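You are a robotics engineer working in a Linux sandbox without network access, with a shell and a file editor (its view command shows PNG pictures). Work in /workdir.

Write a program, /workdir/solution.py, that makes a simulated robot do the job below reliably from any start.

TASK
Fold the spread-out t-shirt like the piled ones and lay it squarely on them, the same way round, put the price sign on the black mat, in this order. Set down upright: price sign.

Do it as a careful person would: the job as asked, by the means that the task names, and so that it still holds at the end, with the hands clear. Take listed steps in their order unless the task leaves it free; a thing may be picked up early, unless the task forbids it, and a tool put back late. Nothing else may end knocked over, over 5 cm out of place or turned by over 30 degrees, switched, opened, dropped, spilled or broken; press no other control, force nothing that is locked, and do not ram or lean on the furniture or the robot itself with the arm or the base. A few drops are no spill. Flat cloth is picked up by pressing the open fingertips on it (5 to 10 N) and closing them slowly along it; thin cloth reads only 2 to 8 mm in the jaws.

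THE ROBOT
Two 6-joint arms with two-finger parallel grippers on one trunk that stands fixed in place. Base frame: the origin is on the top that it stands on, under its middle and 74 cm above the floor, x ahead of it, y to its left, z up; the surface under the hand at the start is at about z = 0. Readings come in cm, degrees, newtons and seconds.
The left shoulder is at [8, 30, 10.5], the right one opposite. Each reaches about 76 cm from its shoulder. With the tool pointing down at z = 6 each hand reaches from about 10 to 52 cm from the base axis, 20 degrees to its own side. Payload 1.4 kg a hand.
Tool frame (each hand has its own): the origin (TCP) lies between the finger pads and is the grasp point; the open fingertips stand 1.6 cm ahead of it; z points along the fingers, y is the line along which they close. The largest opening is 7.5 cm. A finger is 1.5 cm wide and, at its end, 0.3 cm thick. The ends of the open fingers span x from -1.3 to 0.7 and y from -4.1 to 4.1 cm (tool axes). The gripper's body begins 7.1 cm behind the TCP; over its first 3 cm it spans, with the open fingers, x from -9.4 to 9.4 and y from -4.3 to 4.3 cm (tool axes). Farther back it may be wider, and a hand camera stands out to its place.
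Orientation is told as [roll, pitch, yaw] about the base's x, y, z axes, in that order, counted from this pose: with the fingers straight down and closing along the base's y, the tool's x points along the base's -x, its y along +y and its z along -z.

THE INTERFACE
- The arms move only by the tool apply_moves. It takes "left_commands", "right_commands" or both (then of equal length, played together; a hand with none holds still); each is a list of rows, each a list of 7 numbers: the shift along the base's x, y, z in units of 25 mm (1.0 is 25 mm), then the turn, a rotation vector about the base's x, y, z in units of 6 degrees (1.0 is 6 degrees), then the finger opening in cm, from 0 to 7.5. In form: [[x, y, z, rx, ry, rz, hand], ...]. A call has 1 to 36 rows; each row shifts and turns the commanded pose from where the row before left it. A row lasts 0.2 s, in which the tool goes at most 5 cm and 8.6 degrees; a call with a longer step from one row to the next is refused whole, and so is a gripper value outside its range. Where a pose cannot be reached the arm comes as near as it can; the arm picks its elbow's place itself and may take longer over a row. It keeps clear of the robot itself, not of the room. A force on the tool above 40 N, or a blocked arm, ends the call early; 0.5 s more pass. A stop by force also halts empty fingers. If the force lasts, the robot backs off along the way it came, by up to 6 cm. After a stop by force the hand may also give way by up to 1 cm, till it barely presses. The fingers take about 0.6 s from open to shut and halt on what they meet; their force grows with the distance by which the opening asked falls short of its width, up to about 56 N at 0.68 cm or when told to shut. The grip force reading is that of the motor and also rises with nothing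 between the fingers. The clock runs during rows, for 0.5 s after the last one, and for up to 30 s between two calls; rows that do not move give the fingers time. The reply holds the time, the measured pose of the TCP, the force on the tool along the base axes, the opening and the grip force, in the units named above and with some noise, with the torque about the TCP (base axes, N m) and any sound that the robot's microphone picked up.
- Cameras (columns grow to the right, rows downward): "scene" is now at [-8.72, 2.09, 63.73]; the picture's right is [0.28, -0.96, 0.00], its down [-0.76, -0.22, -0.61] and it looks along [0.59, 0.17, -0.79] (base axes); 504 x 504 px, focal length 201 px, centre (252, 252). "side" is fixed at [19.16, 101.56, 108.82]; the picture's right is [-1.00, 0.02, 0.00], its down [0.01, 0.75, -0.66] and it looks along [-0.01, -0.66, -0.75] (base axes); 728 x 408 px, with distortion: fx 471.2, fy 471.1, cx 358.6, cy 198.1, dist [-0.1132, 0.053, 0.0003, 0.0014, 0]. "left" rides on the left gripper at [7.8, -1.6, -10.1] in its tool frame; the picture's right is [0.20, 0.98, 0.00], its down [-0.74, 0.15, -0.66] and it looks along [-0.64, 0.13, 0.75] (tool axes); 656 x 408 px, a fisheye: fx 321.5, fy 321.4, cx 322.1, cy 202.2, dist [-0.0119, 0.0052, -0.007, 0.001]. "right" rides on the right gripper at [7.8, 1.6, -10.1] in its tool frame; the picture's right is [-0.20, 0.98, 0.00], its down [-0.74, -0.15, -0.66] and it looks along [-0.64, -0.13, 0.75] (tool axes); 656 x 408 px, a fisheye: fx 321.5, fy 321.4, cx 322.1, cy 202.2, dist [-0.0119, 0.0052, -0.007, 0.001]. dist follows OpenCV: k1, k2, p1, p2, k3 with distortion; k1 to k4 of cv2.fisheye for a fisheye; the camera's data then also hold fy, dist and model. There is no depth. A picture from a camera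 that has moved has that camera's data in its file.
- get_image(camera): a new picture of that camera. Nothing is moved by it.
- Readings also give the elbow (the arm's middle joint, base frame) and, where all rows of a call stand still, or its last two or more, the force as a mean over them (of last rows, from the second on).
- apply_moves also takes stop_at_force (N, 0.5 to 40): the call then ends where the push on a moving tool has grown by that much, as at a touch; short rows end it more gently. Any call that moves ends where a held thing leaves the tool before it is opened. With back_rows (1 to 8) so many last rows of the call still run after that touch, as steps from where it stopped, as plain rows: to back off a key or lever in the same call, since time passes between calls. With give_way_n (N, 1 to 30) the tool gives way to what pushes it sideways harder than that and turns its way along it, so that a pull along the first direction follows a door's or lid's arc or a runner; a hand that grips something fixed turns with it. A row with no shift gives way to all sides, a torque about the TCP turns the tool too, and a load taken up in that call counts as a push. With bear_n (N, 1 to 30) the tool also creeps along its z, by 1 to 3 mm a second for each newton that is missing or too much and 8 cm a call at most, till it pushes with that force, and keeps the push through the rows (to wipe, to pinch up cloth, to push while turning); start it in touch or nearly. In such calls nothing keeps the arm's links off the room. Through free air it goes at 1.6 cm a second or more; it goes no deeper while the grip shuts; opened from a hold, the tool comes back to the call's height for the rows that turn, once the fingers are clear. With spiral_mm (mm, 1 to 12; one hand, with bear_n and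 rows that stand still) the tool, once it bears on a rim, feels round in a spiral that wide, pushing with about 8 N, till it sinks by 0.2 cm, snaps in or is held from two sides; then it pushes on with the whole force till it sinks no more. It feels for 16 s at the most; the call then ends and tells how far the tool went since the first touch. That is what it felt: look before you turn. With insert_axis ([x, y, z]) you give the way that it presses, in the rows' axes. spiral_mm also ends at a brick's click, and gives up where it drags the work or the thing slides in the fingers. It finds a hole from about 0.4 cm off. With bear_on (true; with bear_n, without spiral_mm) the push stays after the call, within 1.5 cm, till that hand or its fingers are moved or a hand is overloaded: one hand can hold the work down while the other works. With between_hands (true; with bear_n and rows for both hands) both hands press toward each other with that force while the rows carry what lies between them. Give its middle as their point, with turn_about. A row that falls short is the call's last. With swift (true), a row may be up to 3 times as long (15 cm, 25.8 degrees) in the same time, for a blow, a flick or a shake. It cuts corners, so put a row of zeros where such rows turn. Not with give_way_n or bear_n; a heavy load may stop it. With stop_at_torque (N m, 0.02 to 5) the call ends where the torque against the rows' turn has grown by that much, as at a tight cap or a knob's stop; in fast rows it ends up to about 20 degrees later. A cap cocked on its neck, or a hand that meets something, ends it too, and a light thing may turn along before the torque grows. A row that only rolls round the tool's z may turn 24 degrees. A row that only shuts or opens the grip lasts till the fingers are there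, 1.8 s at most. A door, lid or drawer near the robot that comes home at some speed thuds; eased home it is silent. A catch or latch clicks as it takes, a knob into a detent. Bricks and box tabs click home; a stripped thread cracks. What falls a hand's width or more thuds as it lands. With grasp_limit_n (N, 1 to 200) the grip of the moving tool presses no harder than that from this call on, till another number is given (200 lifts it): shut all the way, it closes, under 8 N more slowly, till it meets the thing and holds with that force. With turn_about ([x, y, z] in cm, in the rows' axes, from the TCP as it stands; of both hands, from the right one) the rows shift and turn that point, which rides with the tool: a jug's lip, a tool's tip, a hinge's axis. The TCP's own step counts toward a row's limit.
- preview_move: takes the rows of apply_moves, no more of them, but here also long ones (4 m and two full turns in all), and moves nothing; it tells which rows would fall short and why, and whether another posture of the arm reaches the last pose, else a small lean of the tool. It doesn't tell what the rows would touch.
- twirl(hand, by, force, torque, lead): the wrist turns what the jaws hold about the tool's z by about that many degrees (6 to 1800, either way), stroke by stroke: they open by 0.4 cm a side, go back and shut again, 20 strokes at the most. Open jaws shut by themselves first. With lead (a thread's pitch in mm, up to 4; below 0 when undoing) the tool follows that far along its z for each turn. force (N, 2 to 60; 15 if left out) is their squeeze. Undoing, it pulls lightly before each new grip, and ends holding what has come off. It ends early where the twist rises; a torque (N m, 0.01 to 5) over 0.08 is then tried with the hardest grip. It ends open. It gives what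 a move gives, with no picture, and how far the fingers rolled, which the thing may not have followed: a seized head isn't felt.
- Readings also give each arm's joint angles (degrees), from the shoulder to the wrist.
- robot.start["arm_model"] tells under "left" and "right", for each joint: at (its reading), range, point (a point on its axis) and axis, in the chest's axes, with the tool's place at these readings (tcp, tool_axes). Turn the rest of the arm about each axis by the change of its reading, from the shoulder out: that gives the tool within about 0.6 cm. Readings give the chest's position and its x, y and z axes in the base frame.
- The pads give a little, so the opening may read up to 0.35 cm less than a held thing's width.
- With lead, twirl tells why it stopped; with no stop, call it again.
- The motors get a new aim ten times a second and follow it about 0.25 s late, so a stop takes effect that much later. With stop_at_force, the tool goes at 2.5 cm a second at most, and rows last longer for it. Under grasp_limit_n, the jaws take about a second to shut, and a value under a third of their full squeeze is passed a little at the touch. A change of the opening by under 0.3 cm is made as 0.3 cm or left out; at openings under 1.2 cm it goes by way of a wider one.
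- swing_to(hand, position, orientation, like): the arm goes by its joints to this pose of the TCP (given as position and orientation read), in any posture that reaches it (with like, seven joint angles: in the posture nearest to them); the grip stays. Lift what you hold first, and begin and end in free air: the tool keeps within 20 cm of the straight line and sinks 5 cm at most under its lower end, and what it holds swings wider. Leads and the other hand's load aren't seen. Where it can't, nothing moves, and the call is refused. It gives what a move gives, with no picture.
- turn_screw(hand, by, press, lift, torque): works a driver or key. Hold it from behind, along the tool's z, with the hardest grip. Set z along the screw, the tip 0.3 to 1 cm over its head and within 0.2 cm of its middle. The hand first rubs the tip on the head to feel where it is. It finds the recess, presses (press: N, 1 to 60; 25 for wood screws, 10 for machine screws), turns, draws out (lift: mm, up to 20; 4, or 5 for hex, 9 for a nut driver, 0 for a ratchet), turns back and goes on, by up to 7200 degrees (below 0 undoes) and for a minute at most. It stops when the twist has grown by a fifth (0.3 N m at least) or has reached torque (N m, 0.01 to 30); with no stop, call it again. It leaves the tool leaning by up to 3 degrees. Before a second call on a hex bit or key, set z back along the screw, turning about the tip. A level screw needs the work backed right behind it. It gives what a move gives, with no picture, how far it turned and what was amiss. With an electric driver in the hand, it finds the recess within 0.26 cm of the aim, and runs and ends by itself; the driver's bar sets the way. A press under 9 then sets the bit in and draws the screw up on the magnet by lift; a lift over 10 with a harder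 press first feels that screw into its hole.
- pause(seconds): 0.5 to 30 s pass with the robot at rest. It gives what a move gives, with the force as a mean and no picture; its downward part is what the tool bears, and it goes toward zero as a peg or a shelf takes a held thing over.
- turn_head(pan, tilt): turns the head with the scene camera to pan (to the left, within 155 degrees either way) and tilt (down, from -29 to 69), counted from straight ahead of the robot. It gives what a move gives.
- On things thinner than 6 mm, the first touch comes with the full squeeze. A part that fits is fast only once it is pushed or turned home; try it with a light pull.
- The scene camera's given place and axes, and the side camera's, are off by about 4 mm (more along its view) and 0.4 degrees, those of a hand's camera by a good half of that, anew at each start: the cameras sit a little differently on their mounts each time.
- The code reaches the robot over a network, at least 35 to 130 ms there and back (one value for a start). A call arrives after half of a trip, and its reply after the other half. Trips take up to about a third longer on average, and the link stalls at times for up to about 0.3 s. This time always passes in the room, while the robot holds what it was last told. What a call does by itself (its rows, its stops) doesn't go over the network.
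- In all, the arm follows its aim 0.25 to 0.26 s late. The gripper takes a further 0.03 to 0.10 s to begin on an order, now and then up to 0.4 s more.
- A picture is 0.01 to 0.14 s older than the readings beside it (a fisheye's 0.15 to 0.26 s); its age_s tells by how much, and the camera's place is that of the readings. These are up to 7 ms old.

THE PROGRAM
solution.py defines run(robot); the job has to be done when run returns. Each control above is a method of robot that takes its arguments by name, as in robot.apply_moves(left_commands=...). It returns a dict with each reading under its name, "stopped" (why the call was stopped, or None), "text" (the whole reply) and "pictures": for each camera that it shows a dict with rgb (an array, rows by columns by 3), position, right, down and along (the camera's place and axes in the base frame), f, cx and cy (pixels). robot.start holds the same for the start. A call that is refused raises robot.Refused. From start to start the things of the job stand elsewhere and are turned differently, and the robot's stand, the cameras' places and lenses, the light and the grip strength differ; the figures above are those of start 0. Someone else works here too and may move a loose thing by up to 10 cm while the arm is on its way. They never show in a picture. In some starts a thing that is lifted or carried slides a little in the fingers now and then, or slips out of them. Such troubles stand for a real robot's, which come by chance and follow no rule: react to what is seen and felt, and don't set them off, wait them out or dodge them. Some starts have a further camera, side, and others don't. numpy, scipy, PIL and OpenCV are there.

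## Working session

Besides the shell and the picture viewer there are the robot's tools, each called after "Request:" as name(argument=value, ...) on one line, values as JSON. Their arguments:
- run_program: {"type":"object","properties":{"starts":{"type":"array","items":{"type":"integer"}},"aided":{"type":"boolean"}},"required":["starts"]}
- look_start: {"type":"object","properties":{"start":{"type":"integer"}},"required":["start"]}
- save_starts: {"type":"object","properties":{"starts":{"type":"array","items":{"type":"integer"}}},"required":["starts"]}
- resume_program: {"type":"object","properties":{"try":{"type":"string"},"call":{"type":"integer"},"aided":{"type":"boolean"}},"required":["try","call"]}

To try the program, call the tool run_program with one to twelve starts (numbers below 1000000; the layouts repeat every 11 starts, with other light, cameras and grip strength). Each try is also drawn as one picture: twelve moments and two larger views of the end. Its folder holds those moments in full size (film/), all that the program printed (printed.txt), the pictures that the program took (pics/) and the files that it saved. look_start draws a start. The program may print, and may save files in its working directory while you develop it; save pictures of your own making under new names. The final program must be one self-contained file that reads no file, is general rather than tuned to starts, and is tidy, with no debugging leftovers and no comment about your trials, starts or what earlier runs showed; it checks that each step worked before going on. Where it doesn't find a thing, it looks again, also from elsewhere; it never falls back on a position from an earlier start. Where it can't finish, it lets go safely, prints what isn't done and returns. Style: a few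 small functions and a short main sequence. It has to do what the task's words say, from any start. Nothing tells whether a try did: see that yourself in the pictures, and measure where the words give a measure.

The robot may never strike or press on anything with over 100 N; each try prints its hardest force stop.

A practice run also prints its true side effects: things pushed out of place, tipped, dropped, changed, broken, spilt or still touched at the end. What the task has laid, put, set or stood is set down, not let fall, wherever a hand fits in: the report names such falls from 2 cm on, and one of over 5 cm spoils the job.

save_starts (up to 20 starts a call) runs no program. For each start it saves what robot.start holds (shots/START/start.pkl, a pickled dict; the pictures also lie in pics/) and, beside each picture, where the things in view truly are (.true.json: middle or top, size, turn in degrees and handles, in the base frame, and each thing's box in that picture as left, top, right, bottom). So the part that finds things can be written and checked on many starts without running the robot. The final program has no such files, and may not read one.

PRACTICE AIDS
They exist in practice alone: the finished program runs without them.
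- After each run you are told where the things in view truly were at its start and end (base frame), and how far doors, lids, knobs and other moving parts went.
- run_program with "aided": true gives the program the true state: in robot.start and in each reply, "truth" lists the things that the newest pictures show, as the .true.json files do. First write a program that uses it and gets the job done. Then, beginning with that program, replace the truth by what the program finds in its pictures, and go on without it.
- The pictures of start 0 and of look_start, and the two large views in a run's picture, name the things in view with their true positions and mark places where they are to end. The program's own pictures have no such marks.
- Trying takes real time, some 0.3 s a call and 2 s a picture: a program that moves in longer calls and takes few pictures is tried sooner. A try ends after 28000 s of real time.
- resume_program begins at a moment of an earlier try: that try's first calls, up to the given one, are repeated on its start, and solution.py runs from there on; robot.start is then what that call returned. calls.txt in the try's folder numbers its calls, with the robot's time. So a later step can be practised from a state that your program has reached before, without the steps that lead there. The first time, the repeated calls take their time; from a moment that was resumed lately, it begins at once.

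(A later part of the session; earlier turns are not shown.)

```bash
cd /workdir && wc -l main.py && sed -n 1,350p main.py
```

```text
715 main.py
"""Fold the spread-out t-shirt, lay it on the pile, then stand the price sign on the black mat.

The shirt stays print up: its sides and then its lower half are tucked underneath. A folded shirt
needs two hands and only one reaches the pile, so the pile is slid over for the stacking and back
to its place afterwards. Lengths are in cm and angles in degrees; a pose is that of the fingertips.
"""
from contextlib import suppress
from itertools import islice, product

import cv2
import numpy as np
from scipy import ndimage
from scipy.optimize import least_squares
from scipy.spatial.transform import Rotation as Rot

TIP = 1.6
UP = np.array([0., 0., 1.])
DOWN = Rot.from_matrix(np.diag([-1., 1., -1.]))
SIDE = {'left': 1, 'right': -1}
CELL = .25
GRID = np.stack(np.meshgrid(np.arange(-8, 66, CELL), np.arange(-46, 72, CELL), [0.], indexing='ij'), -1)[:, :, 0]
FLAT, STRIP, PACKET, PILE, STACK = (.3,), (1.,), (1., 2.), (2., 3.), (2., 6.5)
SIGN_HEIGHT = 6.
P = dict(sb=.55, thin=.12, h=11.7, back=15.5, run=15., hw=5.5, bias=1.5, grab=2.5, sz=8.5, wide=.1, taper=.4, meet=22.5, gap=2.,
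         seg=4., pz=.8, rlean=25, llean=0, sf=3, sv=4, stretch=1., lu=16, ru=14, e1=0, e2=0, rt=25, sx=28.5, sa=0, up=.8, ps=1.3, out=1, end=2.7, lag=3.5, ah=.25)


class Trouble(Exception):
    """A step did not work."""


def check(fine, what):
    if not fine:
        raise Trouble(what)


# Geometry

def way(angle):
    return np.array([np.cos(np.radians(angle)), np.sin(np.radians(angle)), 0.])


def heading(vector):
    return np.degrees(np.arctan2(vector[1], vector[0]))


def at(point, z):
    return np.array([point[0], point[1], z], float)


def apart(a, b):
    return np.hypot(a[0] - b[0], a[1] - b[1])


def tool(yaw, tilt=0., toward=None):
    """Fingers down and closing across the yaw, their tips leaning by tilt toward a heading."""
    lean = way((yaw if toward is None else toward) - 90) * np.radians(tilt)
    return Rot.from_rotvec(lean) * Rot.from_rotvec(UP * np.radians(yaw)) * DOWN


class Box:
    """A rectangle on the table; for a shirt, u runs from collar to hem and v to the left of that."""

    def __init__(self, centre, angle, length=0., width=0.):
        self.centre, self.angle, self.length, self.width = at(centre, 0), angle, length, width
        self.u, self.v = way(angle), way(angle + 90)

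    def spot(self, u, v, z=0.):
        return at(self.centre + u * self.u + v * self.v, z)

    def beyond(self, points):
        offsets = points - self.centre
        return np.maximum(abs(offsets @ self.u) - self.length / 2, abs(offsets @ self.v) - self.width / 2)

    def matches(self, other, cm, degrees):
        return apart(self.centre, other.centre) < cm and abs(self.angle - other.angle) < degrees


# Motion

class Arm:
    """The arm's reach, from its joint model, and how its true poses differ from those that it reads."""

    def __init__(self, model, chest):
        self.foot, shoulder, _, elbow, pitch, swivel, roll = np.array(model['point']) + chest
        wrist = roll + np.array(model['axis'][6]) * np.dot(swivel - roll, model['axis'][6])
        self.offset = np.array(model['tool_axes']) @ (wrist - model['tcp'] - chest) - UP * TIP
        self.upper, self.fore, self.neck = np.linalg.norm([elbow - shoulder, pitch - elbow, wrist - pitch], axis=1)
        self.out, self.height = apart(shoulder, self.foot), shoulder[2]
        self.faults, self.shift = np.zeros(5), np.zeros(3)

    def bend(self, tip, turn, angles):
        """The pose after further turns of the wrist's roll, swivel and pitch, the shoulder and the foot."""
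        wrist, along = tip + turn.apply(self.offset), turn.apply(UP)
        out = way(heading(wrist - self.foot))
        hinge = np.cross(UP, out)
        swivel = np.cross(hinge, along) / np.linalg.norm(np.cross(hinge, along))
        points = wrist, wrist, wrist - self.neck * np.cross(swivel, hinge), at(self.foot + self.out * out, self.height)
        for point, axis, angle in zip((*points, self.foot), (along, swivel, hinge, hinge, UP), angles):
            spin = Rot.from_rotvec(axis * np.radians(angle))
            tip, turn = point + spin.apply(tip - point), spin * turn
        return tip, turn

    def true(self, tip, turn):
        tip, turn = self.bend(tip, turn, self.faults)
        return tip + self.shift, turn

    def read(self, tip, turn):
        return self.bend(tip - self.shift, turn, -self.faults)

    def lean(self, tip, turn, level=False):
        """The tool leaned outward just enough to reach tip; with level, keeping both tips equally high."""
        axis, across = np.cross(turn.apply(UP), way(heading(tip - self.foot))), turn.apply([0, 1, 0])
        if level and abs(axis @ across) > .6 * np.linalg.norm(axis):
            axis = across * (axis @ across)
        turns = Rot.from_rotvec(np.radians(np.arange(85.))[:, None] * axis / np.linalg.norm(axis)) * turn
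        wrist, along = tip - self.shift + turns.apply(self.offset) - at(self.foot, self.height), turns.apply(UP)
        radius = np.hypot(wrist[:, 0], wrist[:, 1])
        slope = np.arctan2(along[:, 2], (along * wrist)[:, :2].sum(1) / radius)
        slope = np.where(slope > 2, slope - 2 * np.pi, slope)
        r, z = radius - self.out - self.neck * np.cos(slope), wrist[:, 2] - self.neck * np.sin(slope)
        span = np.hypot(r, z)
        bend = np.arccos(np.clip((span ** 2 + self.fore ** 2 - self.upper ** 2) / (2 * span * self.fore), -1, 1))
        fits = (span < self.upper + self.fore - 1) & (np.degrees(np.arctan2(z, r) - bend - slope) < 98 + self.faults[2])
        return turns[int(np.argmax(fits))]

    def facing(self, box):
        """The yaw along a box that rolls the wrist least."""
        azimuth = heading(box.centre - self.foot)
        return azimuth + (box.angle - azimuth + 90) % 180 - 90

    def arc(self, start, end, tilt=0.):
        """Poses from start to end that swing round the arm's foot and keep the wrist within its range."""
        def polar(tip, turn):
            azimuth = heading(tip - self.foot)
            roll = (heading(turn.apply([0, 1, 0])) - azimuth + 90) % 360 - 180
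            return np.array([azimuth, apart(tip, self.foot), tip[2], roll])
        between = np.linspace(polar(*start), polar(*end), 4)[1:-1]
        return [(at(self.foot + way(a) * r, z), tool(a + roll, tilt)) for a, r, z, roll in between] + [end]


def rows_through(poses, opening):
    return [[*(end - start - (after.apply(UP) - before.apply(UP)) * TIP) / 2.5,
             *np.degrees((after * before.inv()).as_rotvec()) / 6, opening]
            for (start, before), (end, after) in zip(poses, poses[1:])]


class Bot:
    """The robot, with its latest readings and the poses and openings last asked of its hands."""

    def __init__(self, robot):
        self.robot, self.now = robot, robot.start
        self.arms = {s: Arm(self.now['arm_model'][s], np.array(self.now['chest position'])) for s in SIDE}
        self.first = {s: self.reading(s) for s in SIDE}
        self.aim = dict(self.first)
        self.grip = {s: 7.5 for s in SIDE}

    def reading(self, s):
        turn = Rot.from_euler('xyz', self.now[s + '_orientation'], degrees=True) * DOWN
        return np.array(self.now[s + '_position']) + turn.apply(UP) * TIP, turn

    def pose(self, s):
        return self.arms[s].true(*self.reading(s))

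    def opening(self, s):
        return self.now[s + '_opening']

    def snap(self, camera):
        self.now = self.robot.pause(seconds=.5)
        cam = self.robot.get_image(camera=camera)['pictures'][camera]
        return ridden(cam, self.reading(camera), self.pose(camera)) if camera in SIDE else cam

    def send(self, rows, press=None, **options):
        """Plays rows, pressing down with that many newtons if asked; False if they were cut short."""
        options.update(dict(bear_n=press, insert_axis=[0, 0, -1]) if press else {})
        count = len(next(iter(rows.values())))
        for part in np.array_split(np.arange(count), -(-count // 36)):
            commands = {s + '_commands': np.array(r, float)[part].tolist() for s, r in rows.items()}
            try:
                self.now = self.robot.apply_moves(**commands, **options)
            except self.robot.Refused as refusal:
                self.now = dict(self.robot.pause(seconds=.5), stopped=repr(refusal))
            self.grip.update({s: r[part[-1]][6] for s, r in rows.items()})
            if self.now['stopped'] or 'out of reach' in self.now['text']:
                self.aim.update({s: self.pose(s) for s in rows})
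                return False
        if press:
            self.aim.update({s: (at(self.aim[s][0], self.pose(s)[0][2] - 1), self.aim[s][1]) for s in rows})
        return True

    def stay(self, hands, openings, press=None):
        self.send({s: [[0, 0, -.001, 0, 0, 0, self.grip[s] if gap is None else gap] for gap in openings] for s in hands}, press)

    def touch(self, hands):
        """Lowers the hands gently until they sink no more."""
        for _ in range(4):
            heights = {s: self.pose(s)[0][2] for s in hands}
            self.stay(hands, [None] * 6, 3)
            if all(z - self.pose(s)[0][2] < .2 for s, z in heights.items()):
                return

    def leg(self, goals, openings, step):
        """Rows that take the hands together in straight lines to their goals, step cm a row at most."""
        count = 1
        while True:
            rows, ends = {}, {}
            for s, (tip, turn) in goals.items():
                start, swing = self.aim[s], (turn * self.aim[s][1].inv()).as_rotvec()
                poses = [start]
                for k in np.arange(1, count + 1) / count:
                    point = start[0] + (tip - start[0]) * k
                    poses.append((point, self.arms[s].lean(point, Rot.from_rotvec(swing * k) * start[1])))
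                rows[s], ends[s] = rows_through([self.arms[s].read(*p) for p in poses], openings[s]), poses[-1]
            every = np.concatenate(list(rows.values()))
            excess = max(np.linalg.norm(every[:, :3], axis=1).max() * 2.5 / step,
                         np.linalg.norm(every[:, 3:6], axis=1).max() * 6 / 8.5)
            if excess <= 1:
                self.aim.update(ends)
                return rows
            count = int(count * excess) + 1
            check(count < 150, 'a hand has no smooth way to its goal')

    def go(self, paths, step=4.8, press=None, exact=False, **options):
        """Moves the hands through their poses, each with an opening if given; exact makes up for sag."""
        rows, openings = {s: [] for s in paths}, dict(self.grip)
        slack = {s: (self.aim[s][0] - self.pose(s)[0]) * exact for s in paths}
        for keys in zip(*paths.values()):
            openings.update({s: key[2] for s, key in zip(paths, keys) if len(key) > 2})
            goals = {s: (key[0] + slack[s], key[1]) for s, key in zip(paths, keys)}
            for s, new in self.leg(goals, openings, step).items():
                rows[s] += new
        return self.send(rows, press, **options)

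    def route(self, s, pose, height):
        """Up to a safe height, round, and to the point that high above pose."""
        above = at(self.aim[s][0], max(height, self.aim[s][0][2])), self.aim[s][1]
        return [above] + self.arms[s].arc(above, (at(pose[0], height), pose[1]))

    def fits(self, s, tip, turn):
        """Whether the hand can come down to a pose and keep clear of the robot, by its readings and in truth."""
        arm = self.arms[s]
        if (arm.lean(tip, turn) * turn.inv()).magnitude() > np.radians(6):
            return False
        room = [(tip + .4 * way(angle) - UP * .3, turn) for angle in range(0, 360, 90)]
        poses = [arm.read(p, arm.lean(p, r)) for p, r in [self.aim[s]] + self.route(s, (tip, turn), 14) + room]
        rows = np.array(rows_through(poses + [(tip, arm.lean(tip, turn))], 7.5)).tolist()
        return 'fall short' not in self.robot.preview_move(**{s + '_commands': rows})['text']

    def draw_back(self, hands):
        """Lifts the hands, then draws each toward its own shoulder and so away from the other arm."""
        self.go({s: [(at(tip, max(tip[2], 6)), turn), (at(tip + 5 * way(heading(self.arms[s].foot - tip)), 10), turn)]
                 for s in hands for tip, turn in [self.pose(s)]}, 4)

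    def rest(self, across=None):
        """Parks the hands out to their sides; or one stretched across the table, to show what its arm hid."""
        places = {s: (-45 * k, 42) if s == across else (67 * k + 5, 29) for s, k in SIDE.items()}
        for s in *SIDE, None:
            if self.go({s: self.route(s, (self.arms[s].foot + r * way(a), tool(a)), 15) for s, (a, r) in places.items()}):
                return
            check(s, 'the arms are blocked')
            self.draw_back([s])


# Vision

def ridden(cam, start, end):
    """A hand's camera, moved as the hand is from one pose to another."""
    spin = end[1] * start[1].inv()
    axes = {name: spin.apply(cam[name]) for name in ('right', 'down', 'along')}
    return dict(cam, position=end[0] + spin.apply(cam['position'] - start[0]), **axes)


def project(cam, points):
    x, y, z = np.moveaxis((points - cam['position']) @ np.array([cam['right'], cam['down'], cam['along']]).T, -1, 0)
    r = np.hypot(x, y) + 1e-9
    angle = np.arctan2(r, z)
    fisheye = cam.get('model') == 'fisheye'
    scale = (angle * np.polyval([*cam['dist'][::-1], 1], angle ** 2) if fisheye else np.tan(angle)) / r
    pixels = np.stack([cam['cx'] + cam['f'] * x * scale, cam['cy'] + cam.get('fy', cam['f']) * y * scale], -1) - .5
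    return np.where(angle[..., None] < 1.05, pixels, -1e3).astype('f4')


def tints(cam, z):
    """Plans of the table at height z: how much redder, bluer and lighter than the bare wood each cell is."""
    rgb = cv2.remap(cam['rgb'].astype('f4'), project(cam, GRID + UP * z), None, cv2.INTER_LINEAR,
                    borderValue=[np.nan] * 3)
    r, g, b = np.moveaxis(np.log(rgb + 10), -1, 0)
    plans = np.array([r - g, b - g, g])
    return plans - np.median(plans[:, g >= np.nanpercentile(g, 60)], 1)[:, None, None]


def blobs(mask):
    """Each patch of a plan that is a centimetre wide or more, from the smallest to the largest."""
    labels, count = ndimage.label(ndimage.binary_opening(ndimage.median_filter(mask, 3), np.ones((4, 4))))
    return sorted((labels == i + 1 for i in range(count)), key=np.sum)


def cloths(cam, heights, region=True):
    """Footprints of the red things in a region that are seen to fill the given heights."""
    masks = [ndimage.binary_fill_holes(tints(cam, z)[:2].sum(0) > .5) for z in heights]
    return [patch for patch in blobs(np.all(masks, 0) & region) if patch.sum() * CELL ** 2 > 200]


def outline(points, angle, skip=.15):
    """The box round a garment, along its sides; the share skip at the collar end is left out of these."""
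    for _ in range(4):
        u, v = points @ way(angle), points @ way(angle + 90)
        near, far = np.percentile(u, [.05, 99.5])
        cuts = np.arange(near + skip * (far - near), far - 2.5)
        sides = np.array([np.percentile(v[abs(u - cut) < 1], [0, 100]) for cut in cuts])
        middle, half = sides.mean(1), len(cuts) // 2
        change = np.degrees(np.arctan(np.median(middle[-half:] - middle[:half]) / (len(cuts) - half)))
        angle += change
    angle -= change
    right, left = np.median(sides, 0)
    far = np.median([u[abs(v - cut) < 1].max() for cut in np.arange(right + 1, left - 1)])
    return Box((near + far) / 2 * way(angle) + (right + left) / 2 * way(angle + 90), angle, far - near, left - right)


def find_garment(cam, guess, heights, skip=.15, region=True):
    """The red garment that lies nearest to the guessed place."""
    found = [GRID[patch] for patch in cloths(cam, heights, region)]
    return found and outline(min(found, key=lambda p: apart(p.mean(0), guess.centre)), guess.angle, skip)


def find_shirt_and_pile(cam):
    shirts, piles = cloths(cam, FLAT), cloths(cam, PILE)
    if len(piles) == 2:
        shirt, pile = outline(GRID[shirts[-1]], 0, .52), outline(GRID[piles[0]], 0)
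        return 1 < pile.length / pile.width < 1.5 and (shirt, pile)


def find_stack(cam, pile):
    """Where a box of the pile's size covers the most red, and how far red cloth sticks out beyond that box."""
    red = np.nan_to_num(np.min([tints(cam, z)[:2].sum(0) for z in STACK], 0)).clip(0, 1)
    patch, best, box = GRID[:121, :121] - GRID[60, 60], .3, None
    for angle in pile.angle + np.arange(-30, 31, 2):
        inside = np.clip(.7 - Box((0, 0), angle, pile.length, pile.width).beyond(patch), 0, .5)
        cover = cv2.filter2D(red, -1, inside / inside.sum(), borderType=cv2.BORDER_CONSTANT)
        if cover.max() > best:
            best, box = cover.max(), Box(GRID.reshape(-1, 3)[cover.argmax()], angle, pile.length, pile.width)
    return box and (box, max((box.beyond(GRID[patch]).max() for patch in cloths(cam, STACK)), default=0))


def find_sign(cam, guess=None):
    """The sign's top: of the brown rectangles of its size, the one with the sharpest edges; near a guess less will do."""
    def mean(plan, part):
        return plan.take(cells[:, None] + offsets[part], mode='clip').mean(1)
    red, blue, light = plans = np.nan_to_num(tints(cam, SIGN_HEIGHT))
    brown = (light < -.1) & (red + blue > .03) & ((red + blue < .55) | (light < -1.2)) & (red - blue > -.17)
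```

```bash
cd /workdir && sed -n 351,720p main.py
```

```text
    favour = np.interp(np.linalg.norm(GRID - (guess.centre if guess else 1e3), axis=2), (3, 14), (1.6, 1))
    free = (GRID[..., 0] < 45) & (np.linalg.norm(abs(GRID) - (6, 30, 0), axis=2) > 6)
    cells = np.flatnonzero(free & ((light > -1.25) | (favour > 1.5)) & (ndimage.uniform_filter(brown * 1., 9) > .6))
    slopes, patch = np.array(np.gradient(plans, axis=(1, 2))), GRID[:41, :41] - GRID[20, 20]
    offsets = np.int32(np.round(patch @ [GRID.shape[1], 1, 0] / CELL))
    best, sign = .6, None
    for angle in range(0, 180, 3):
        u, v = way(angle), way(angle + 90)
        score = favour.take(cells) * mean(brown, (abs(patch @ u) < 3.6) & (abs(patch @ v) < 1.2)) ** 3
        for across, along, half, span in (u, v, 4, 1.6), (v, u, 1.6, 4):
            edges = np.minimum(abs(np.tensordot(across[:2], slopes, 1)).sum(0) / .2, 1)
            for side in half, -half:
                score *= mean(edges, (abs(patch @ across - side) < CELL) & (abs(patch @ along) < span)) ** (span / 4)
        if score.max(initial=0) > best:
            best, sign = score.max(), Box(GRID.reshape(-1, 3)[cells[score.argmax()]], angle)
    P['score'] = best
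    return sign


def find_mat(cam):
    red, blue, light = tints(cam, .2)
    for patch in (patch for limit in (.12, .2, .3) for patch in blobs((light < -.5) & (red < limit))):
        centre, size, angle = cv2.minAreaRect(np.float32(GRID[patch][:, :2]))
        if 8.8 < min(size) and max(size) < 13 and patch.sum() * CELL ** 2 > .93 * size[0] * size[1]:
            return Box(centre, angle + 90 * (size[0] < size[1]))


def look(bot, what, find, *args, across=None):
    """Finds a thing with the head camera, if need be with the arms and the head turned elsewhere."""
    pan, tilt = bot.robot.start['head pan, tilt']
    for arm, more in (across, 0), ('left', 8), ('right', -12), (None, -6):
        bot.rest(arm)
        bot.robot.turn_head(pan=pan + more, tilt=tilt)
        found = find(bot.snap('scene'), *args)
        if found:
            return found
    raise Trouble(f'{what} is not to be seen')


# Calibration

def shirt_distances(cam):
    """The spread shirt's middle, and a plan of how far outside the shirt each cell lies."""
    for shirt in cloths(cam, FLAT)[-1:]:
        outside, inside = ndimage.distance_transform_edt(~shirt), ndimage.distance_transform_edt(shirt)
        return GRID[shirt].mean(0), ndimage.gaussian_filter((outside - inside) * CELL, 1.5)


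def border_rays(cam):
    """The directions in which a camera sees red cloth border on bare wood."""
    red, blue, light = tints(cam, *FLAT)
    masks = (red > .25) & (blue > .15) & (light > -1.6), (red < .25) & (blue < .1) & (light > -.5)
    cloth, wood = (ndimage.distance_transform_edt(~ndimage.binary_opening(mask, np.ones((3, 3)))) for mask in masks)
    rays = GRID[(cloth + wood < 5) & (abs(cloth - wood) < 1.1)] + UP * FLAT - cam['position']
    return rays / np.linalg.norm(rays, axis=1, keepdims=True)


def fit_faults(arm, start, shots, distances):
    """Gives the arm the joint errors with which its camera's rays meet the shirt's outline."""
    def misses(guess):
        arm.faults, arm.shift = guess[:5], guess[5:8] + start[0] - arm.bend(*start, guess[:5])[0]
        found = []
        for read, cam, rays in shots:
            true = arm.true(*read)
            eye, rays = ridden(cam, read, true)['position'], (true[1] * read[1].inv()).apply(rays)
            lengths = (FLAT - eye[2]) / np.minimum(rays[:, 2], -.02)
            cells = (eye + rays * lengths[:, None] - GRID[0, 0]).T[:2] / CELL
            gaps = ndimage.map_coordinates(distances, cells, order=1, mode='nearest') - guess[8]
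            found.append(gaps * 20 / lengths * abs(rays[:, 2]))
        return np.concatenate(found)
    guess, doubt = np.zeros(9), np.array([.2] * 5 + [1] * 4)
    for cut in 3, 1.5, .7, .4:
        near = abs(misses(guess)) < cut
        guess = least_squares(lambda x: np.r_[misses(x)[near], x * doubt], guess, loss='soft_l1', f_scale=cut / 4).x
    return np.mean(abs(misses(guess)) < .3)


def calibrate(bot):
    """The hands lie some degrees off their readings; their cameras tell by how much."""
    middle, distances = look(bot, 'the shirt', shirt_distances)
    shots = {s: [] for s in SIDE}
    for x, y, z in (23, 33, 20), (12, 15, 17), (28, 16, 22), (46, 17, 14), (40, 36, 12):
        paths = {}
        for s, k in SIDE.items():
            tip = np.array([x, k * y, z])
            azimuth = heading(tip - bot.arms[s].foot)
            paths[s] = bot.route(s, (tip, tool(azimuth + np.clip(heading(middle - tip) - azimuth, -95, 95))), z)
        bot.go(paths)
        for s in SIDE:
            cam = bot.snap(s)
            shots[s].append((bot.reading(s), cam, border_rays(cam)))
    P['shots'] = shots, distances
    for s, arm in bot.arms.items():
        share = fit_faults(arm, bot.first[s], shots[s], distances)
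        print('  CAL', s, arm.faults, arm.shift, share)
        bot.aim[s] = arm.true(*bot.aim[s])


# Handling cloth

def let_go(bot, aways, opening=2.5):
    bot.go({s: [(tip + UP * .1, turn, opening), (tip + UP * .2, turn), (tip + away + UP * .5, turn),
                (tip + away + UP * 8, turn)] for s, away in aways.items() for tip, turn in [bot.aim[s]]}, 3)


def pinch(bot, spots, opening):
    """Presses the open fingertips on the cloth and closes them along it; a hand that gets none tries again."""
    spots = {s: (tip, bot.arms[s].lean(tip + UP * 3.5, turn, True)) for s, (tip, turn) in spots.items()}
    bot.go({s: bot.route(s, spot, 12) for s, spot in spots.items()})
    for force in 6, 8, 9:
        bot.go({s: [(tip + UP * 3.5, turn, opening)] for s, (tip, turn) in spots.items()}, 3)
        bot.go({s: [(tip + UP * .8, turn)] for s, (tip, turn) in spots.items()}, 1.5, exact=True)
        bot.stay(spots, [opening] * 12, force)
        bot.stay(spots, [*np.arange(opening - .5, 1.3, -.5), 0])
        bot.stay(spots, [0] * 3)
        spots = {s: spot for s, spot in spots.items() if bot.opening(s) < (P['thin'] if force < 7 else .12)}
        if not spots:
            return
        let_go(bot, {s: 0 for s in spots})
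    raise Trouble('the fingers got no hold of the cloth')


def carry(bot, paths, step, exact=False):
    bot.go(paths, step, exact=exact)
    check(all(bot.opening(s) > .1 for s in paths), 'the shirt slipped out of the fingers')


def slide(bot, shirt, goal, holds, stretch=0.):
    """Slides and turns the shirt under lightly pressed fingertips; holds are (u, v, yaw, tilt) on it for each hand."""
    def poses(share, heights):
        box = Box(shirt.centre + (goal.centre - shirt.centre) * share, shirt.angle + (goal.angle - shirt.angle) * share)
        return {s: (box.spot(u + np.sign(u) * stretch * share ** .5, v, heights[s]), tool(box.angle + yaw, tilt), 6)
                for s, (u, v, yaw, tilt) in holds.items()}
    start = poses(0, dict.fromkeys(holds, 1.))
    bot.go({s: bot.route(s, pose[:2], 12) + [(at(pose[0], 5), *pose[1:]), pose] for s, pose in start.items()})
    bot.touch(holds)
    steps = [poses(share, {s: bot.aim[s][0][2] for s in holds}) for share in np.linspace(0, 1, 9)[1:]]
    bot.go({s: [step[s] for step in steps] for s in holds}, P['sv'], P['sf'])
    bot.draw_back(holds)


def bring(bot, shirt, goal, holds, *sight):
    """Slides the shirt until it is seen to lie at the goal."""
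    for _ in range(3):
        slide(bot, shirt, Box(goal.centre, goal.angle + np.clip(goal.angle - shirt.angle, -3, 3)), holds, P['stretch'])
        shirt = look(bot, 'the shirt', find_garment, goal, *sight)
        if shirt.matches(goal, 2.2, 4.5):
            return shirt
    raise Trouble('the shirt does not follow the hands')


def tuck_side(bot, shirt, side, flap):
    """Lifts the shirt by a fold line at hem and shoulder and lays it down over the side that hangs from it."""
    inward, line = -side * shirt.v, side * (shirt.width / 2 - flap)
    spots = {'left': shirt.spot(shirt.length / 2 - 3, line - side * P['taper']), 'right': shirt.spot(3.8 - shirt.length / 2, line)}

    def path(*keys):
        return {s: [(at(spots[s] + inward * d + shirt.u * .4 * k, z), tool(shirt.angle, tilt, heading(inward)))
                    for d, z, tilt in keys] for s, k in SIDE.items()}
    pinch(bot, {s: (spot, tool(shirt.angle)) for s, spot in spots.items()}, 4.5)
    tilts, drag = ((22, 20, 15), 1.5) if side > 0 else ((-8, 0, 0), 2.5)
    carry(bot, path((2, 4, 0), (13.5, 17.5, tilts[0])), 3)
    carry(bot, path((10.5, 11, tilts[1]), (6 - drag, 4.5, tilts[2]), (1.25 - drag, 1.5, tilts[2])), 2)
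    let_go(bot, dict.fromkeys(SIDE, -1.5 * inward))
    folded = look(bot, 'the shirt', find_garment, shirt, *((FLAT, .52) if side < 0 else (STRIP,)))
    check(abs(folded.width - shirt.width + flap) < 3, 'a side of the shirt did not fold under')
    return folded


def abreast(keys, half, ahead=0.):
    """Paths for two hands that lean together over a strip's edges, from keys of (middle point, heading)."""
    return {s: [(Box(point, angle).spot(k * ahead, k * half, point[2]), tool(angle - 90 * k, 25 + 7 * k))
                for point, angle in keys] for s, k in SIDE.items()}


def pinch_across(bot, strip, u, z, opening):
    """Takes the strip at both edges; gives half the span at which the hands hold it taut."""
    pinch(bot, {s: p[0] for s, p in abreast([(strip.spot(u, 0, z), strip.angle)], strip.width / 2 - 1.9).items()}, opening)
    return apart(bot.pose('left')[0], bot.pose('right')[0]) / 2 + .6


def tuck_hem(bot, strip):
    """Lifts the strip by its middle, draws the hem in and lays the upper half down over it."""
    def path(*keys):
        return abreast([(strip.spot(P['bias'] + u, 0, z), strip.angle) for u, z in keys], half)
    half = pinch_across(bot, strip, P['bias'], 0, P['hw'])
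    h, back, run = P['h'], P['back'], P['run']
    carry(bot, path((-1, 4.5), (-5, h), (5 - back, h)), 3)
    carry(bot, path((-back, h)), 3, exact=True)
    carry(bot, path((run * .4 - back, h - 1), (run * .8 - back, h / 2 + 1.5), (run - back, 3)), 3)
    let_go(bot, dict.fromkeys(SIDE, 1.5 * strip.u))
    packet = look(bot, 'the shirt', find_garment, Box(strip.spot(-10, 0), strip.angle), PACKET)
    check(packet.length < .7 * strip.length, 'the hem did not fold under')
    return Box(strip.spot((packet.centre - strip.centre) @ strip.u, 0), strip.angle, packet.length, strip.width)


def stack(bot, packet, pile):
    """Draws the packet by its fold up onto the pile, whose edge combs the lower half flat."""
    u = packet.length / 2 - P['grab']
    half = pinch_across(bot, packet, u, 1.5, 4.5)
    start, end = packet.spot(u, 0), pile.spot(pile.length / 2 - P['end'], 0)
    ahead = (bot.pose('left')[0] - bot.pose('right')[0]) @ packet.u / 2 - P['ah']
    keys = [(at(start + (end - start) * share, z), pile.angle) for share, z in ((.4, 8.5), (.75, 7.8), (1, 6.5))]
    carry(bot, abreast([(at(start, 8.5), packet.angle)] + keys[:-1], half, ahead), 2)
    carry(bot, abreast(keys[-1:], half, ahead), 2, exact=1 - UP)
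    let_go(bot, dict.fromkeys(SIDE, 1.5 * pile.u))
    stacked, overhang = look(bot, 'the pile', find_stack, pile)
    check(overhang < 5, 'the shirt is not square on the pile')
    return stacked


def push(bot, s, pile, goal, side, tilt):
    """Pushes the pile by the foot of one side (1 for its left) along a smooth curve to the goal."""
    chord = goal.centre - pile.centre
    share = np.linspace(0, 1, int(np.linalg.norm(chord) / P['seg']) + 2)[:, None]
    first, last = (-side * box.v * np.linalg.norm(chord) for box in (pile, goal))
    points = pile.centre + share ** 2 * (3 - 2 * share) * chord + share * (1 - share) * ((1 - share) * first - share * last)
    courses = 6 * share * (1 - share) * chord + (1 - share) * (1 - 3 * share) * first - share * (2 - 3 * share) * last
    keys = [(points[0], courses[0], gap) for gap in (5.5, 3.5)] + [(*key, 1.4) for key in zip(points, courses)]
    path = []
    for point, course, gap in keys:
        tip, angle = at(point - way(heading(course)) * (pile.width / 2 + gap), P['pz']), heading(course)
        spare = UP + way(heading(tip - bot.arms[s].foot)) * P['out']
        path.append((tip, bot.arms[s].lean(tip + spare, tool(angle + 90 + 90 * SIDE[s], tilt, angle), True)))
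    tip, turn = path[0]
    bot.go({s: bot.route(s, path[0], 14) + [(at(tip, 5), turn, 7.5)]})
    bot.go({s: [(at(tip, 2.7), turn)]}, 1.5, exact=1 - UP)
    bot.touch([s])
    height, stops = bot.aim[s][0][2] + P['up'], 0
    for tip, turn in path[1:]:
        bot.go({s: [(at(tip, height + .4 * stops), turn)]}, P['ps'], exact=1 - UP)
        stops += bool(bot.now['stopped'])
        if stops > 2:
            break
    tip, turn = bot.aim[s]
    bot.go({s: [(at(tip + side * goal.v * 4, z), turn) for z in (3, 14)]}, 4)


# The sign

def sign_grips(bot, sign):
    """The ways to take the sign by its faces that keep a hand clear of the robot, the best first."""
    for u, s, z, v, tilt in product((0, 1.3, -1.3, 2.6, -2.6), SIDE, (2, 3.5), (0, .9, -.9), (0, 20, 35)):
        yaw = bot.arms[s].facing(sign)
        pose = Box(sign.centre, yaw).spot(u, v, z), tool(yaw, tilt)
        if bot.fits(s, *pose):
            yield s, pose, u, tilt


def take_sign(bot, s, sign, tip, turn, unseen):
    """Comes down on the sign and shuts the hand; unless told to go unseen, its camera must find the sign still there."""
    bot.go({s: [key + (7.5,) for key in bot.route(s, (tip, turn), 14)]})
    bot.go({s: [(at(tip, SIGN_HEIGHT + 2), turn)]}, 1.5)
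    seen = find_sign(bot.snap(s), sign)
    if seen and apart(seen.centre, sign.centre) < 2.5:
        tip = tip + sign.v * np.clip((seen.centre - sign.centre) @ sign.v, -1, 1)
    elif not unseen:
        return False
    for _ in range(2):
        if bot.pose(s)[0][2] > tip[2] + .6 and not bot.go({s: [(tip, turn)]}, 1, exact=True, stop_at_force=12):
            break
    if bot.pose(s)[0][2] < SIGN_HEIGHT - 1.5:
        bot.go({s: [(*bot.aim[s], 0)] * 4})
    return 2 < bot.opening(s) < 4.2


def carry_sign(bot, s, u, tilt, goal):
    """Carries the sign low over the table: out between mast and arm to the middle, in the left hand on to the goal."""
    arm, tip, turn = bot.arms[s], bot.pose(s)[0], bot.aim[s][1]
    gates = [gate for gate in ((-1, -14.5), (5, -13), (16, -8)) if gate[0] > tip[0] + 2 and tip[1] < 0]
    path = [(at(point, tip[2] + 3), turn) for point in [tip] + gates]
    for box in [Box((20, 8), 120)] * int(tip[1] < 0) + [goal] * (s == 'left'):
        yaw = arm.facing(box)
        path += arm.arc(path[-1], (at(box.centre + u * way(yaw), tip[2] + 3), tool(yaw, tilt)), tilt)
    bot.go({s: path}, 2)
    if bot.opening(s) > 2:
        bot.go({s: [(at(bot.aim[s][0], tip[2] + 1), bot.aim[s][1])]}, 1)
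        bot.touch([s])


def move_sign(bot, guess, goal, done):
    """Carries the sign toward the goal until it is seen standing at a place that will do."""
    before, misses = None, 0
    for _ in range(10):
        sign = look(bot, 'the upright sign', find_sign, guess, across='left')
        if done(sign.centre):
            return sign
        misses = misses + 1 if before and apart(sign.centre, before.centre) < 1.5 else 0
        bot.rest()
        grips = list(islice(sign_grips(bot, sign), max(misses, 1)))
        check(grips, 'the sign stands where no hand fits')
        before, (s, pose, u, tilt) = sign, grips[-1]
        print('  GRIP', s, pose[0], u, tilt)
        if take_sign(bot, s, sign, *pose, misses):
            carry_sign(bot, s, u, tilt, goal)
        tip, turn = bot.pose(s)
        bot.go({s: [(tip, turn, gap) for gap in (5, 7.5, 7.5)] + [(at(tip, 14), turn)]}, 2)
        guess = Box(tip, 0)
    raise Trouble('the sign did not get to its place')


# The job

def fold_shirt(bot, shirt, width):
    """Side folds with the shirt aslant, where the arms don't cross; then the hem, with it straight ahead."""
    shirt = bring(bot, shirt, Box((31.5, 8), 62), {'left': (12, 10, 0, 0), 'right': (-14, -11, 0, 0)}, FLAT, .52)
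    flap = (shirt.width - width - P['wide']) / 2
    strip = tuck_side(bot, tuck_side(bot, shirt, -1, flap), 1, flap)
    holds = {'left': (P['lu'], -P['e1'], 0, 0), 'right': (-P['ru'], P['e2'], 90, P['rt'])}
    return tuck_hem(bot, bring(bot, strip, Box((P['sx'], 10), P['sa']), holds, STRIP))


def fetch_pile(bot, pile, packet):
    goal = Box(packet.spot((packet.length + pile.length) / 2 + P['gap'], 0), packet.angle - P['lag'])
    for _ in range(3):
        push(bot, 'left', pile, goal, 1, 0)
        seen = look(bot, 'the pile', find_garment, goal, PILE, 0, (GRID - goal.spot(2 - pile.length / 2, 0)) @ goal.u > 0)
        pile = Box(seen.spot((seen.length - pile.length) / 2, 0), seen.angle, pile.length, pile.width)
        short = (pile.centre - goal.centre) @ goal.v
        if short < 1.5:
            return pile
        if short < 12:
            goal = Box(pile.spot(0, -short), pile.angle)
    raise Trouble('the pile does not slide')


def return_pile(bot, pile, home):
    for _ in range(4):
        if pile.centre[1] < P['meet'] - 5:
            push(bot, 'right', pile, Box(((pile.centre + home.centre)[0] / 2, P['meet']), home.angle), -1, P['rlean'])
        else:
            push(bot, 'left', pile, Box(home.spot(1, 0), home.angle), -1, P['llean'])
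        seen, _ = look(bot, 'the pile', find_stack, home)
        pile = Box(seen.centre, home.angle + np.clip(seen.angle - home.angle, -6, 6), pile.length, pile.width)
        if (home.centre - pile.centre) @ home.v < 2.5:
            break
    check(seen.matches(home, 5, 25), 'the pile is not back in its place')


def do_job(bot, steps):
    calibrate(bot)
    sign = move_sign(bot, None, Box((10, 56), 80), lambda place: apart(place, (31.5, 8)) > 33)
    shirt, pile = look(bot, 'the shirt or the pile', find_shirt_and_pile)
    packet = fold_shirt(bot, shirt, pile.width)
    steps.pop(0)
    home = look(bot, 'the pile', find_garment, pile, PILE)
    pile = fetch_pile(bot, home, packet)
    stack(bot, packet, pile)
    return_pile(bot, pile, home)
    steps.pop(0)
    mat = look(bot, 'the black mat', find_mat, across='left')
    move_sign(bot, sign, mat, lambda place: apart(place, mat.centre) < 2.2)
    bot.rest()


def run(robot):
    bot = Bot(robot)
    steps = ['fold the shirt', 'lay it on the pile', 'put the sign on the mat']
    try:
        do_job(bot, steps)
    except (Trouble, robot.Refused) as trouble:
        print(f'Stopped: {trouble}. Not done: {", ".join(steps)}.')
        with suppress(Trouble, robot.Refused):
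            let_go(bot, dict.fromkeys(SIDE, 0), 7.5)
            bot.rest()
```

```bash
cd /workdir && cat mk.sh; cat dev.py; cat quiet.py; cat chk.py; cat tmp/fin.py; cat tmp/jq.py; ls runs | tail -15
```

```text
#!/bin/bash
# usage: mk.sh "VARIANTS-expression" "starts" [experiment.py]
cat quiet.py main.py dev.py model.txt $3 > solution.py
echo "VARIANTS = ${1:-None}" >> solution.py
python3 -c "
from tools import start
print('KEYS =',[float(start(s)['pictures']['scene']['f']) for s in ${2:-range(12)}])" >> solution.py
python3 -c "import ast;ast.parse(open('/workdir/solution.py').read())"


# ---- dev only
np.set_printoptions(precision=1, suppress=True, linewidth=250)
import sys as _sys
VARIANTS = None
FAKE = False
ARMS = {}
_init = Bot.__init__


def _bot_init(self, robot):
    _init(self, robot)
    ARMS.update(self.arms)


Bot.__init__ = _bot_init


def _who():
    f, names = _sys._getframe(2), []
    while f:
        n = f.f_code.co_name
        if n not in ('send', 'stay', 'go', 'run', '_run', 'do_job', '<dictcomp>', '<module>', 'carry', 'fold_shirt') and f.f_globals is globals():
            names.append(n)
        f = f.f_back
    return '<'.join(names[:3])


def _truth(r):
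    for t in r.get('truth') or []:
        if 'corners' in t:
            print('    T shirt', t['corners'], t['top_z'], 'own', t['own_corners'], 'neck', t.get('neck'))
        elif 'fold' in t['name'] or 'sign' in t['name']:
            print('    T', t['name'][:6], t.get('centre'), t.get('yaw'), t.get('tilt'))


class Spy:
    def __init__(self, robot):
        self.r, self.start, self.Refused, self.n, self.pic = robot, robot.start, robot.Refused, 0, 0

    def apply_moves(self, **k):
        try:
            r = self.r.apply_moves(**k)
        except self.Refused as e:
            print('REFUSED', e)
            raise
        self.n += 1
        line = f"#{self.n} {r['time_s']:.0f}s {_who()}"
        for s in SIDE:
            if s + '_commands' in k:
                turn = Rot.from_euler('xyz', r[s + '_orientation'], degrees=True) * DOWN
                tip = np.array(r[s + '_position']) + turn.apply(UP) * TIP
                if ARMS:
                    tip, turn = ARMS[s].true(tip, turn)
                line += f" |{s[0]} {tip} k{np.degrees(np.arcsin(turn.apply([0, 1, 0])[2])):.0f} t{np.degrees(np.arccos(min(1, -turn.apply(UP)[2]))):.0f} F{np.round(r[s + '_wrist_force']).astype(int)} g{r[s + '_opening']:.2f}"
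        if r['stopped'] or 'out of reach' in r['text']:
            line += ' STOP ' + str(r['stopped']) + ' ' + r['text'][:200].replace('\n', ' ')
        print(line)
        return r

    def get_image(self, camera):
        r = self.r.get_image(camera=camera)
        self.n += 1
        print(f'#{self.n} pic {camera}')
        if camera == 'scene':
            _truth(r)
        return r

    def __getattr__(self, name):
        def call(**k):
            r = getattr(self.r, name)(**k)
            self.n += 1
            if name not in ('pause', 'turn_head', 'preview_move'):
                print(f'#{self.n} {name}', r['text'][:120].replace('\n', ' ') if name == 'preview_move' else k)
            return r
        return call


Box.__repr__ = lambda b: f'<{b.centre[:2]} a={b.angle:.1f} {b.length:.1f}x{b.width:.1f}>'
_look, _run, _find_sign = look, run, find_sign


def look(bot, what, find, *args, **k):
    if FAKE:
        bot.rest(**k)
        found = fake_look(bot, what, find, *args)
    else:
        found = _look(bot, what, find, *args, **k)
    print('  SEEN', what, str(found)[:100].replace('\n', ' '))
    return found


def find_sign(cam, guess=None):
    found = FAKE_SIGN[0] if FAKE else _find_sign(cam, guess)
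    print('  sign', found, '%.2f' % P.get('score', 0))
    return found


_stack = stack


def close_up(bot, box):
    for places in ({'left': (box.spot(-8, 24, 9), -70), 'right': (box.spot(-8, -24, 9), 70)}, {'left': (box.spot(-10, 4, 20), -10)}):
        bot.go({s: bot.route(s, (p, tool(a, 20 * (p[2] < 10))), 15) + [(p, tool(a, 20 * (p[2] < 10)), 7.5)] for s, (p, a) in places.items()})
        for s in places:
            bot.snap(s)
        bot.rest()


def stack(bot, packet, pile):
    found = _stack(bot, packet, pile)
    if P.get('close'):
        close_up(bot, found)
    return found


def run(robot):
    robot.start.setdefault('arm_model', MODEL)
    if VARIANTS and 'scene' in robot.start['pictures']:
        f = robot.start['pictures']['scene']['f']
        k = int(np.argmin(np.abs(np.array(KEYS) - f)))
        P.update(VARIANTS[k % len(VARIANTS)] if abs(KEYS[k] - f) < .002 else {})
    print(P)
    (globals().get('experiment') or _run)(Spy(robot))
import builtins
_log = open('log.txt', 'w', buffering=1)
def print(*a, **k): builtins.print(*a, file=_log, **k)
import sys, io, contextlib, numpy as np
import fake
src=open('main.py').read()+open('dev.py').read()+open('model.txt').read()
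G={'__name__':'sol'}; exec(compile(src,'sol','exec'),G)
G['FAKE']=True; Box=G['Box']
i=int(sys.argv[1]); G['P'].update(eval(sys.argv[2]) if len(sys.argv)>2 else {})
R=fake.Fake(i,True); cam=R.start['pictures']['scene']
G['FAKE_SIGN']=[G['_find_sign'](cam)]
st={'w':32.6,'pile':Box((43.6,52.5),1,22.2,17.5)}
def fake_look(bot,what,find,*a):
    who=sys._getframe(2).f_code.co_name; loc=sys._getframe(2).f_locals
    if find is G['shirt_distances']: return find(cam)
    if 'mat' in what: return Box((21,47),90,11.6,10)
    if 'sign' in what: return G['FAKE_SIGN'][0]
    if find is G['find_shirt_and_pile']: return G['outline'](G['GRID'][G['cloths'](cam,G['FLAT'])[-1]],0,.52),st['pile']
    g=a[0]
    if find is G['find_stack']: return st['pile'],0
    if who=='tuck_side': st['w']-=loc['flap']; return Box(g.spot(0,-loc['side']*loc['flap']/2),g.angle,43.8,st['w'])
    if who=='tuck_hem': return Box(g.spot(.5,0),g.angle,23,18)
    if what=='the shirt': return Box(g.centre,g.angle,43.8,st['w'])
    if who=='return_pile': return st['pile']
    if who=='fetch_pile': return Box(g.spot(1,0),g.angle,20.2,17.5)
    return st['pile']
G['fake_look']=fake_look
_push=G['push']
def push(bot,s,pile,goal,side,tilt): _push(bot,s,pile,goal,side,tilt); st['pile']=Box(goal.centre,goal.angle,22.2,17.5)
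G['push']=push
_cs=G['carry_sign']
_ts=G['take_sign']
def ts(*a):
    R.thick=3.1; return _ts(*a)
G['take_sign']=ts
def cs(bot,s,a,b,goal):
    _cs(bot,s,a,b,goal); R.thick=.3; G['FAKE_SIGN'][0]=Box(bot.aim[s][0],goal.angle,8,3.2)
G['carry_sign']=cs
G['find_mat']=lambda cam: Box((21,47),90,11.6,10)
G['fit_faults']=lambda *a: 1.
G['border_rays']=lambda c: None
buf=io.StringIO()
try:
    with contextlib.redirect_stdout(buf): G['run'](R)
finally:
    L=buf.getvalue().splitlines()
    for k,l in enumerate(L):
        if '!!!' in l: print(l[7:110],'<<',L[k+1][:60])
        elif len(sys.argv)>3 and l.startswith('#') and 'pic' not in l: print(l[:150])
    print(L[-1][:100], 'time %.0f'%R.t)
import sys; sys.path.insert(0,'tmp')
from tr import *
for r in sys.argv[1:]:
    for d in sorted(glob.glob(f'runs/{r}_start*')):
        txt=open(d+'/log.txt').read()
        S=stages(d)
        flags=re.findall(r'^#\d+ \d+s (\S+).*STOP (.{0,60})',txt,re.M)+re.findall(r'REFUSED.*|Stopped.*',txt)
        jaws=[l for l in txt.split('\n') if re.match(r'#\d+ \d+s pinch',l)]
        g=[re.findall(r' g(\d\.\d+)',l) for l in jaws]; g=['/'.join(x[1:] for x in b) for a,b in zip(g,g[1:]) if float(a[0])<1.2 and float(b[0])<1.2]
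        if 'return_pile' not in S: print(d[5:],flags); continue
        R=S['return_pile']; F=sorted(R['F'],key=lambda f:-f[2])
        if len(F)<2: print(d,'no truth',flags); continue
        top,low=F; a=np.radians(top[3]-90); U=np.array([np.cos(a),np.sin(a)]); V=np.array([-U[1],U[0]])
        c=order(R['c'])[:,:2]-top[:2]; n=R['neck'][:2]-top[:2]
        print(d[5:].replace('start','').ljust(7),'v',c@V,'u',c@U,'neck %.1f %.1f'%(n@U,n@V),'top %.1f'%R['top'],'hem',(R['own'][:2,:2]-top[:2])@U,'top-low',top[:2]-low[:2],'%.0f'%(top[3]-low[3]),*g,flags or '')
import sys; sys.path.insert(0,'.')
import numpy as np, fake, kin
src=open('main.py').read()+open('model.txt').read()
G={'__name__':'sol'}; exec(compile(src,'sol','exec'),G); Box=G['Box']
np.set_printoptions(precision=1,suppress=True,linewidth=200)
class F(fake.Fake):
    def apply_moves(s,**k):
        r=super().apply_moves(**k)
        for side in 'left','right':
            if side+'_commands' in k and s.P[side][2]<8:
                q=s.q[side]; P0,A0=kin.fk(side,q); J=[]
                for j in (0,1,3,4,5,6):
                    dq=q.copy(); dq[j]+=.01; P,A=kin.fk(side,dq); J.append(np.r_[(P-P0)/100,G['Rot'].from_matrix(A@A0.T).as_rotvec()]/np.radians(.01))
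                W=np.linalg.inv(np.array(J))[:3]
                print(side,s.P[side],q[[0,1,3,4,5,6]],'t %.0f low %.1f'%(np.degrees(np.arccos(-A0[2,2])),fake.lowest(side,q)-(P0+A0[:,2]*1.6)[2]),'N per Nm',np.linalg.norm(W,axis=0)[:4])
        return r
import builtins; fake.print=lambda *a: None
R=F(36,False); R.start.setdefault('arm_model',G['MODEL']); bot=G['Bot'](R); G['P'].update(eval(sys.argv[1]) if len(sys.argv)>1 else {})
bot.touch=lambda h: bot.aim.update({s:(G['at'](bot.aim[s][0],.4),bot.aim[s][1]) for s in h})
bot.rest()
G['push'](bot,'left',Box((43.8,52.7),1.7,22.3,17.4),Box((47,10),-5),1,0); bot.rest()
G['push'](bot,'right',Box((48.5,10),-2,22.3,17.4),Box((46.1,22.5),1.7),-1,25); bot.rest()
G['push'](bot,'left',Box((47.5,22.5),-2,22.3,17.4),Box((44.8,52.7),1.7),-1,0)
035_start30
035_start4
036_start13
037_start33
037_start35
037_start36
037_start38
037_start40
037_start41
037_start42
037_start43
037_start44
037_start46
037_start47
037_start48
```

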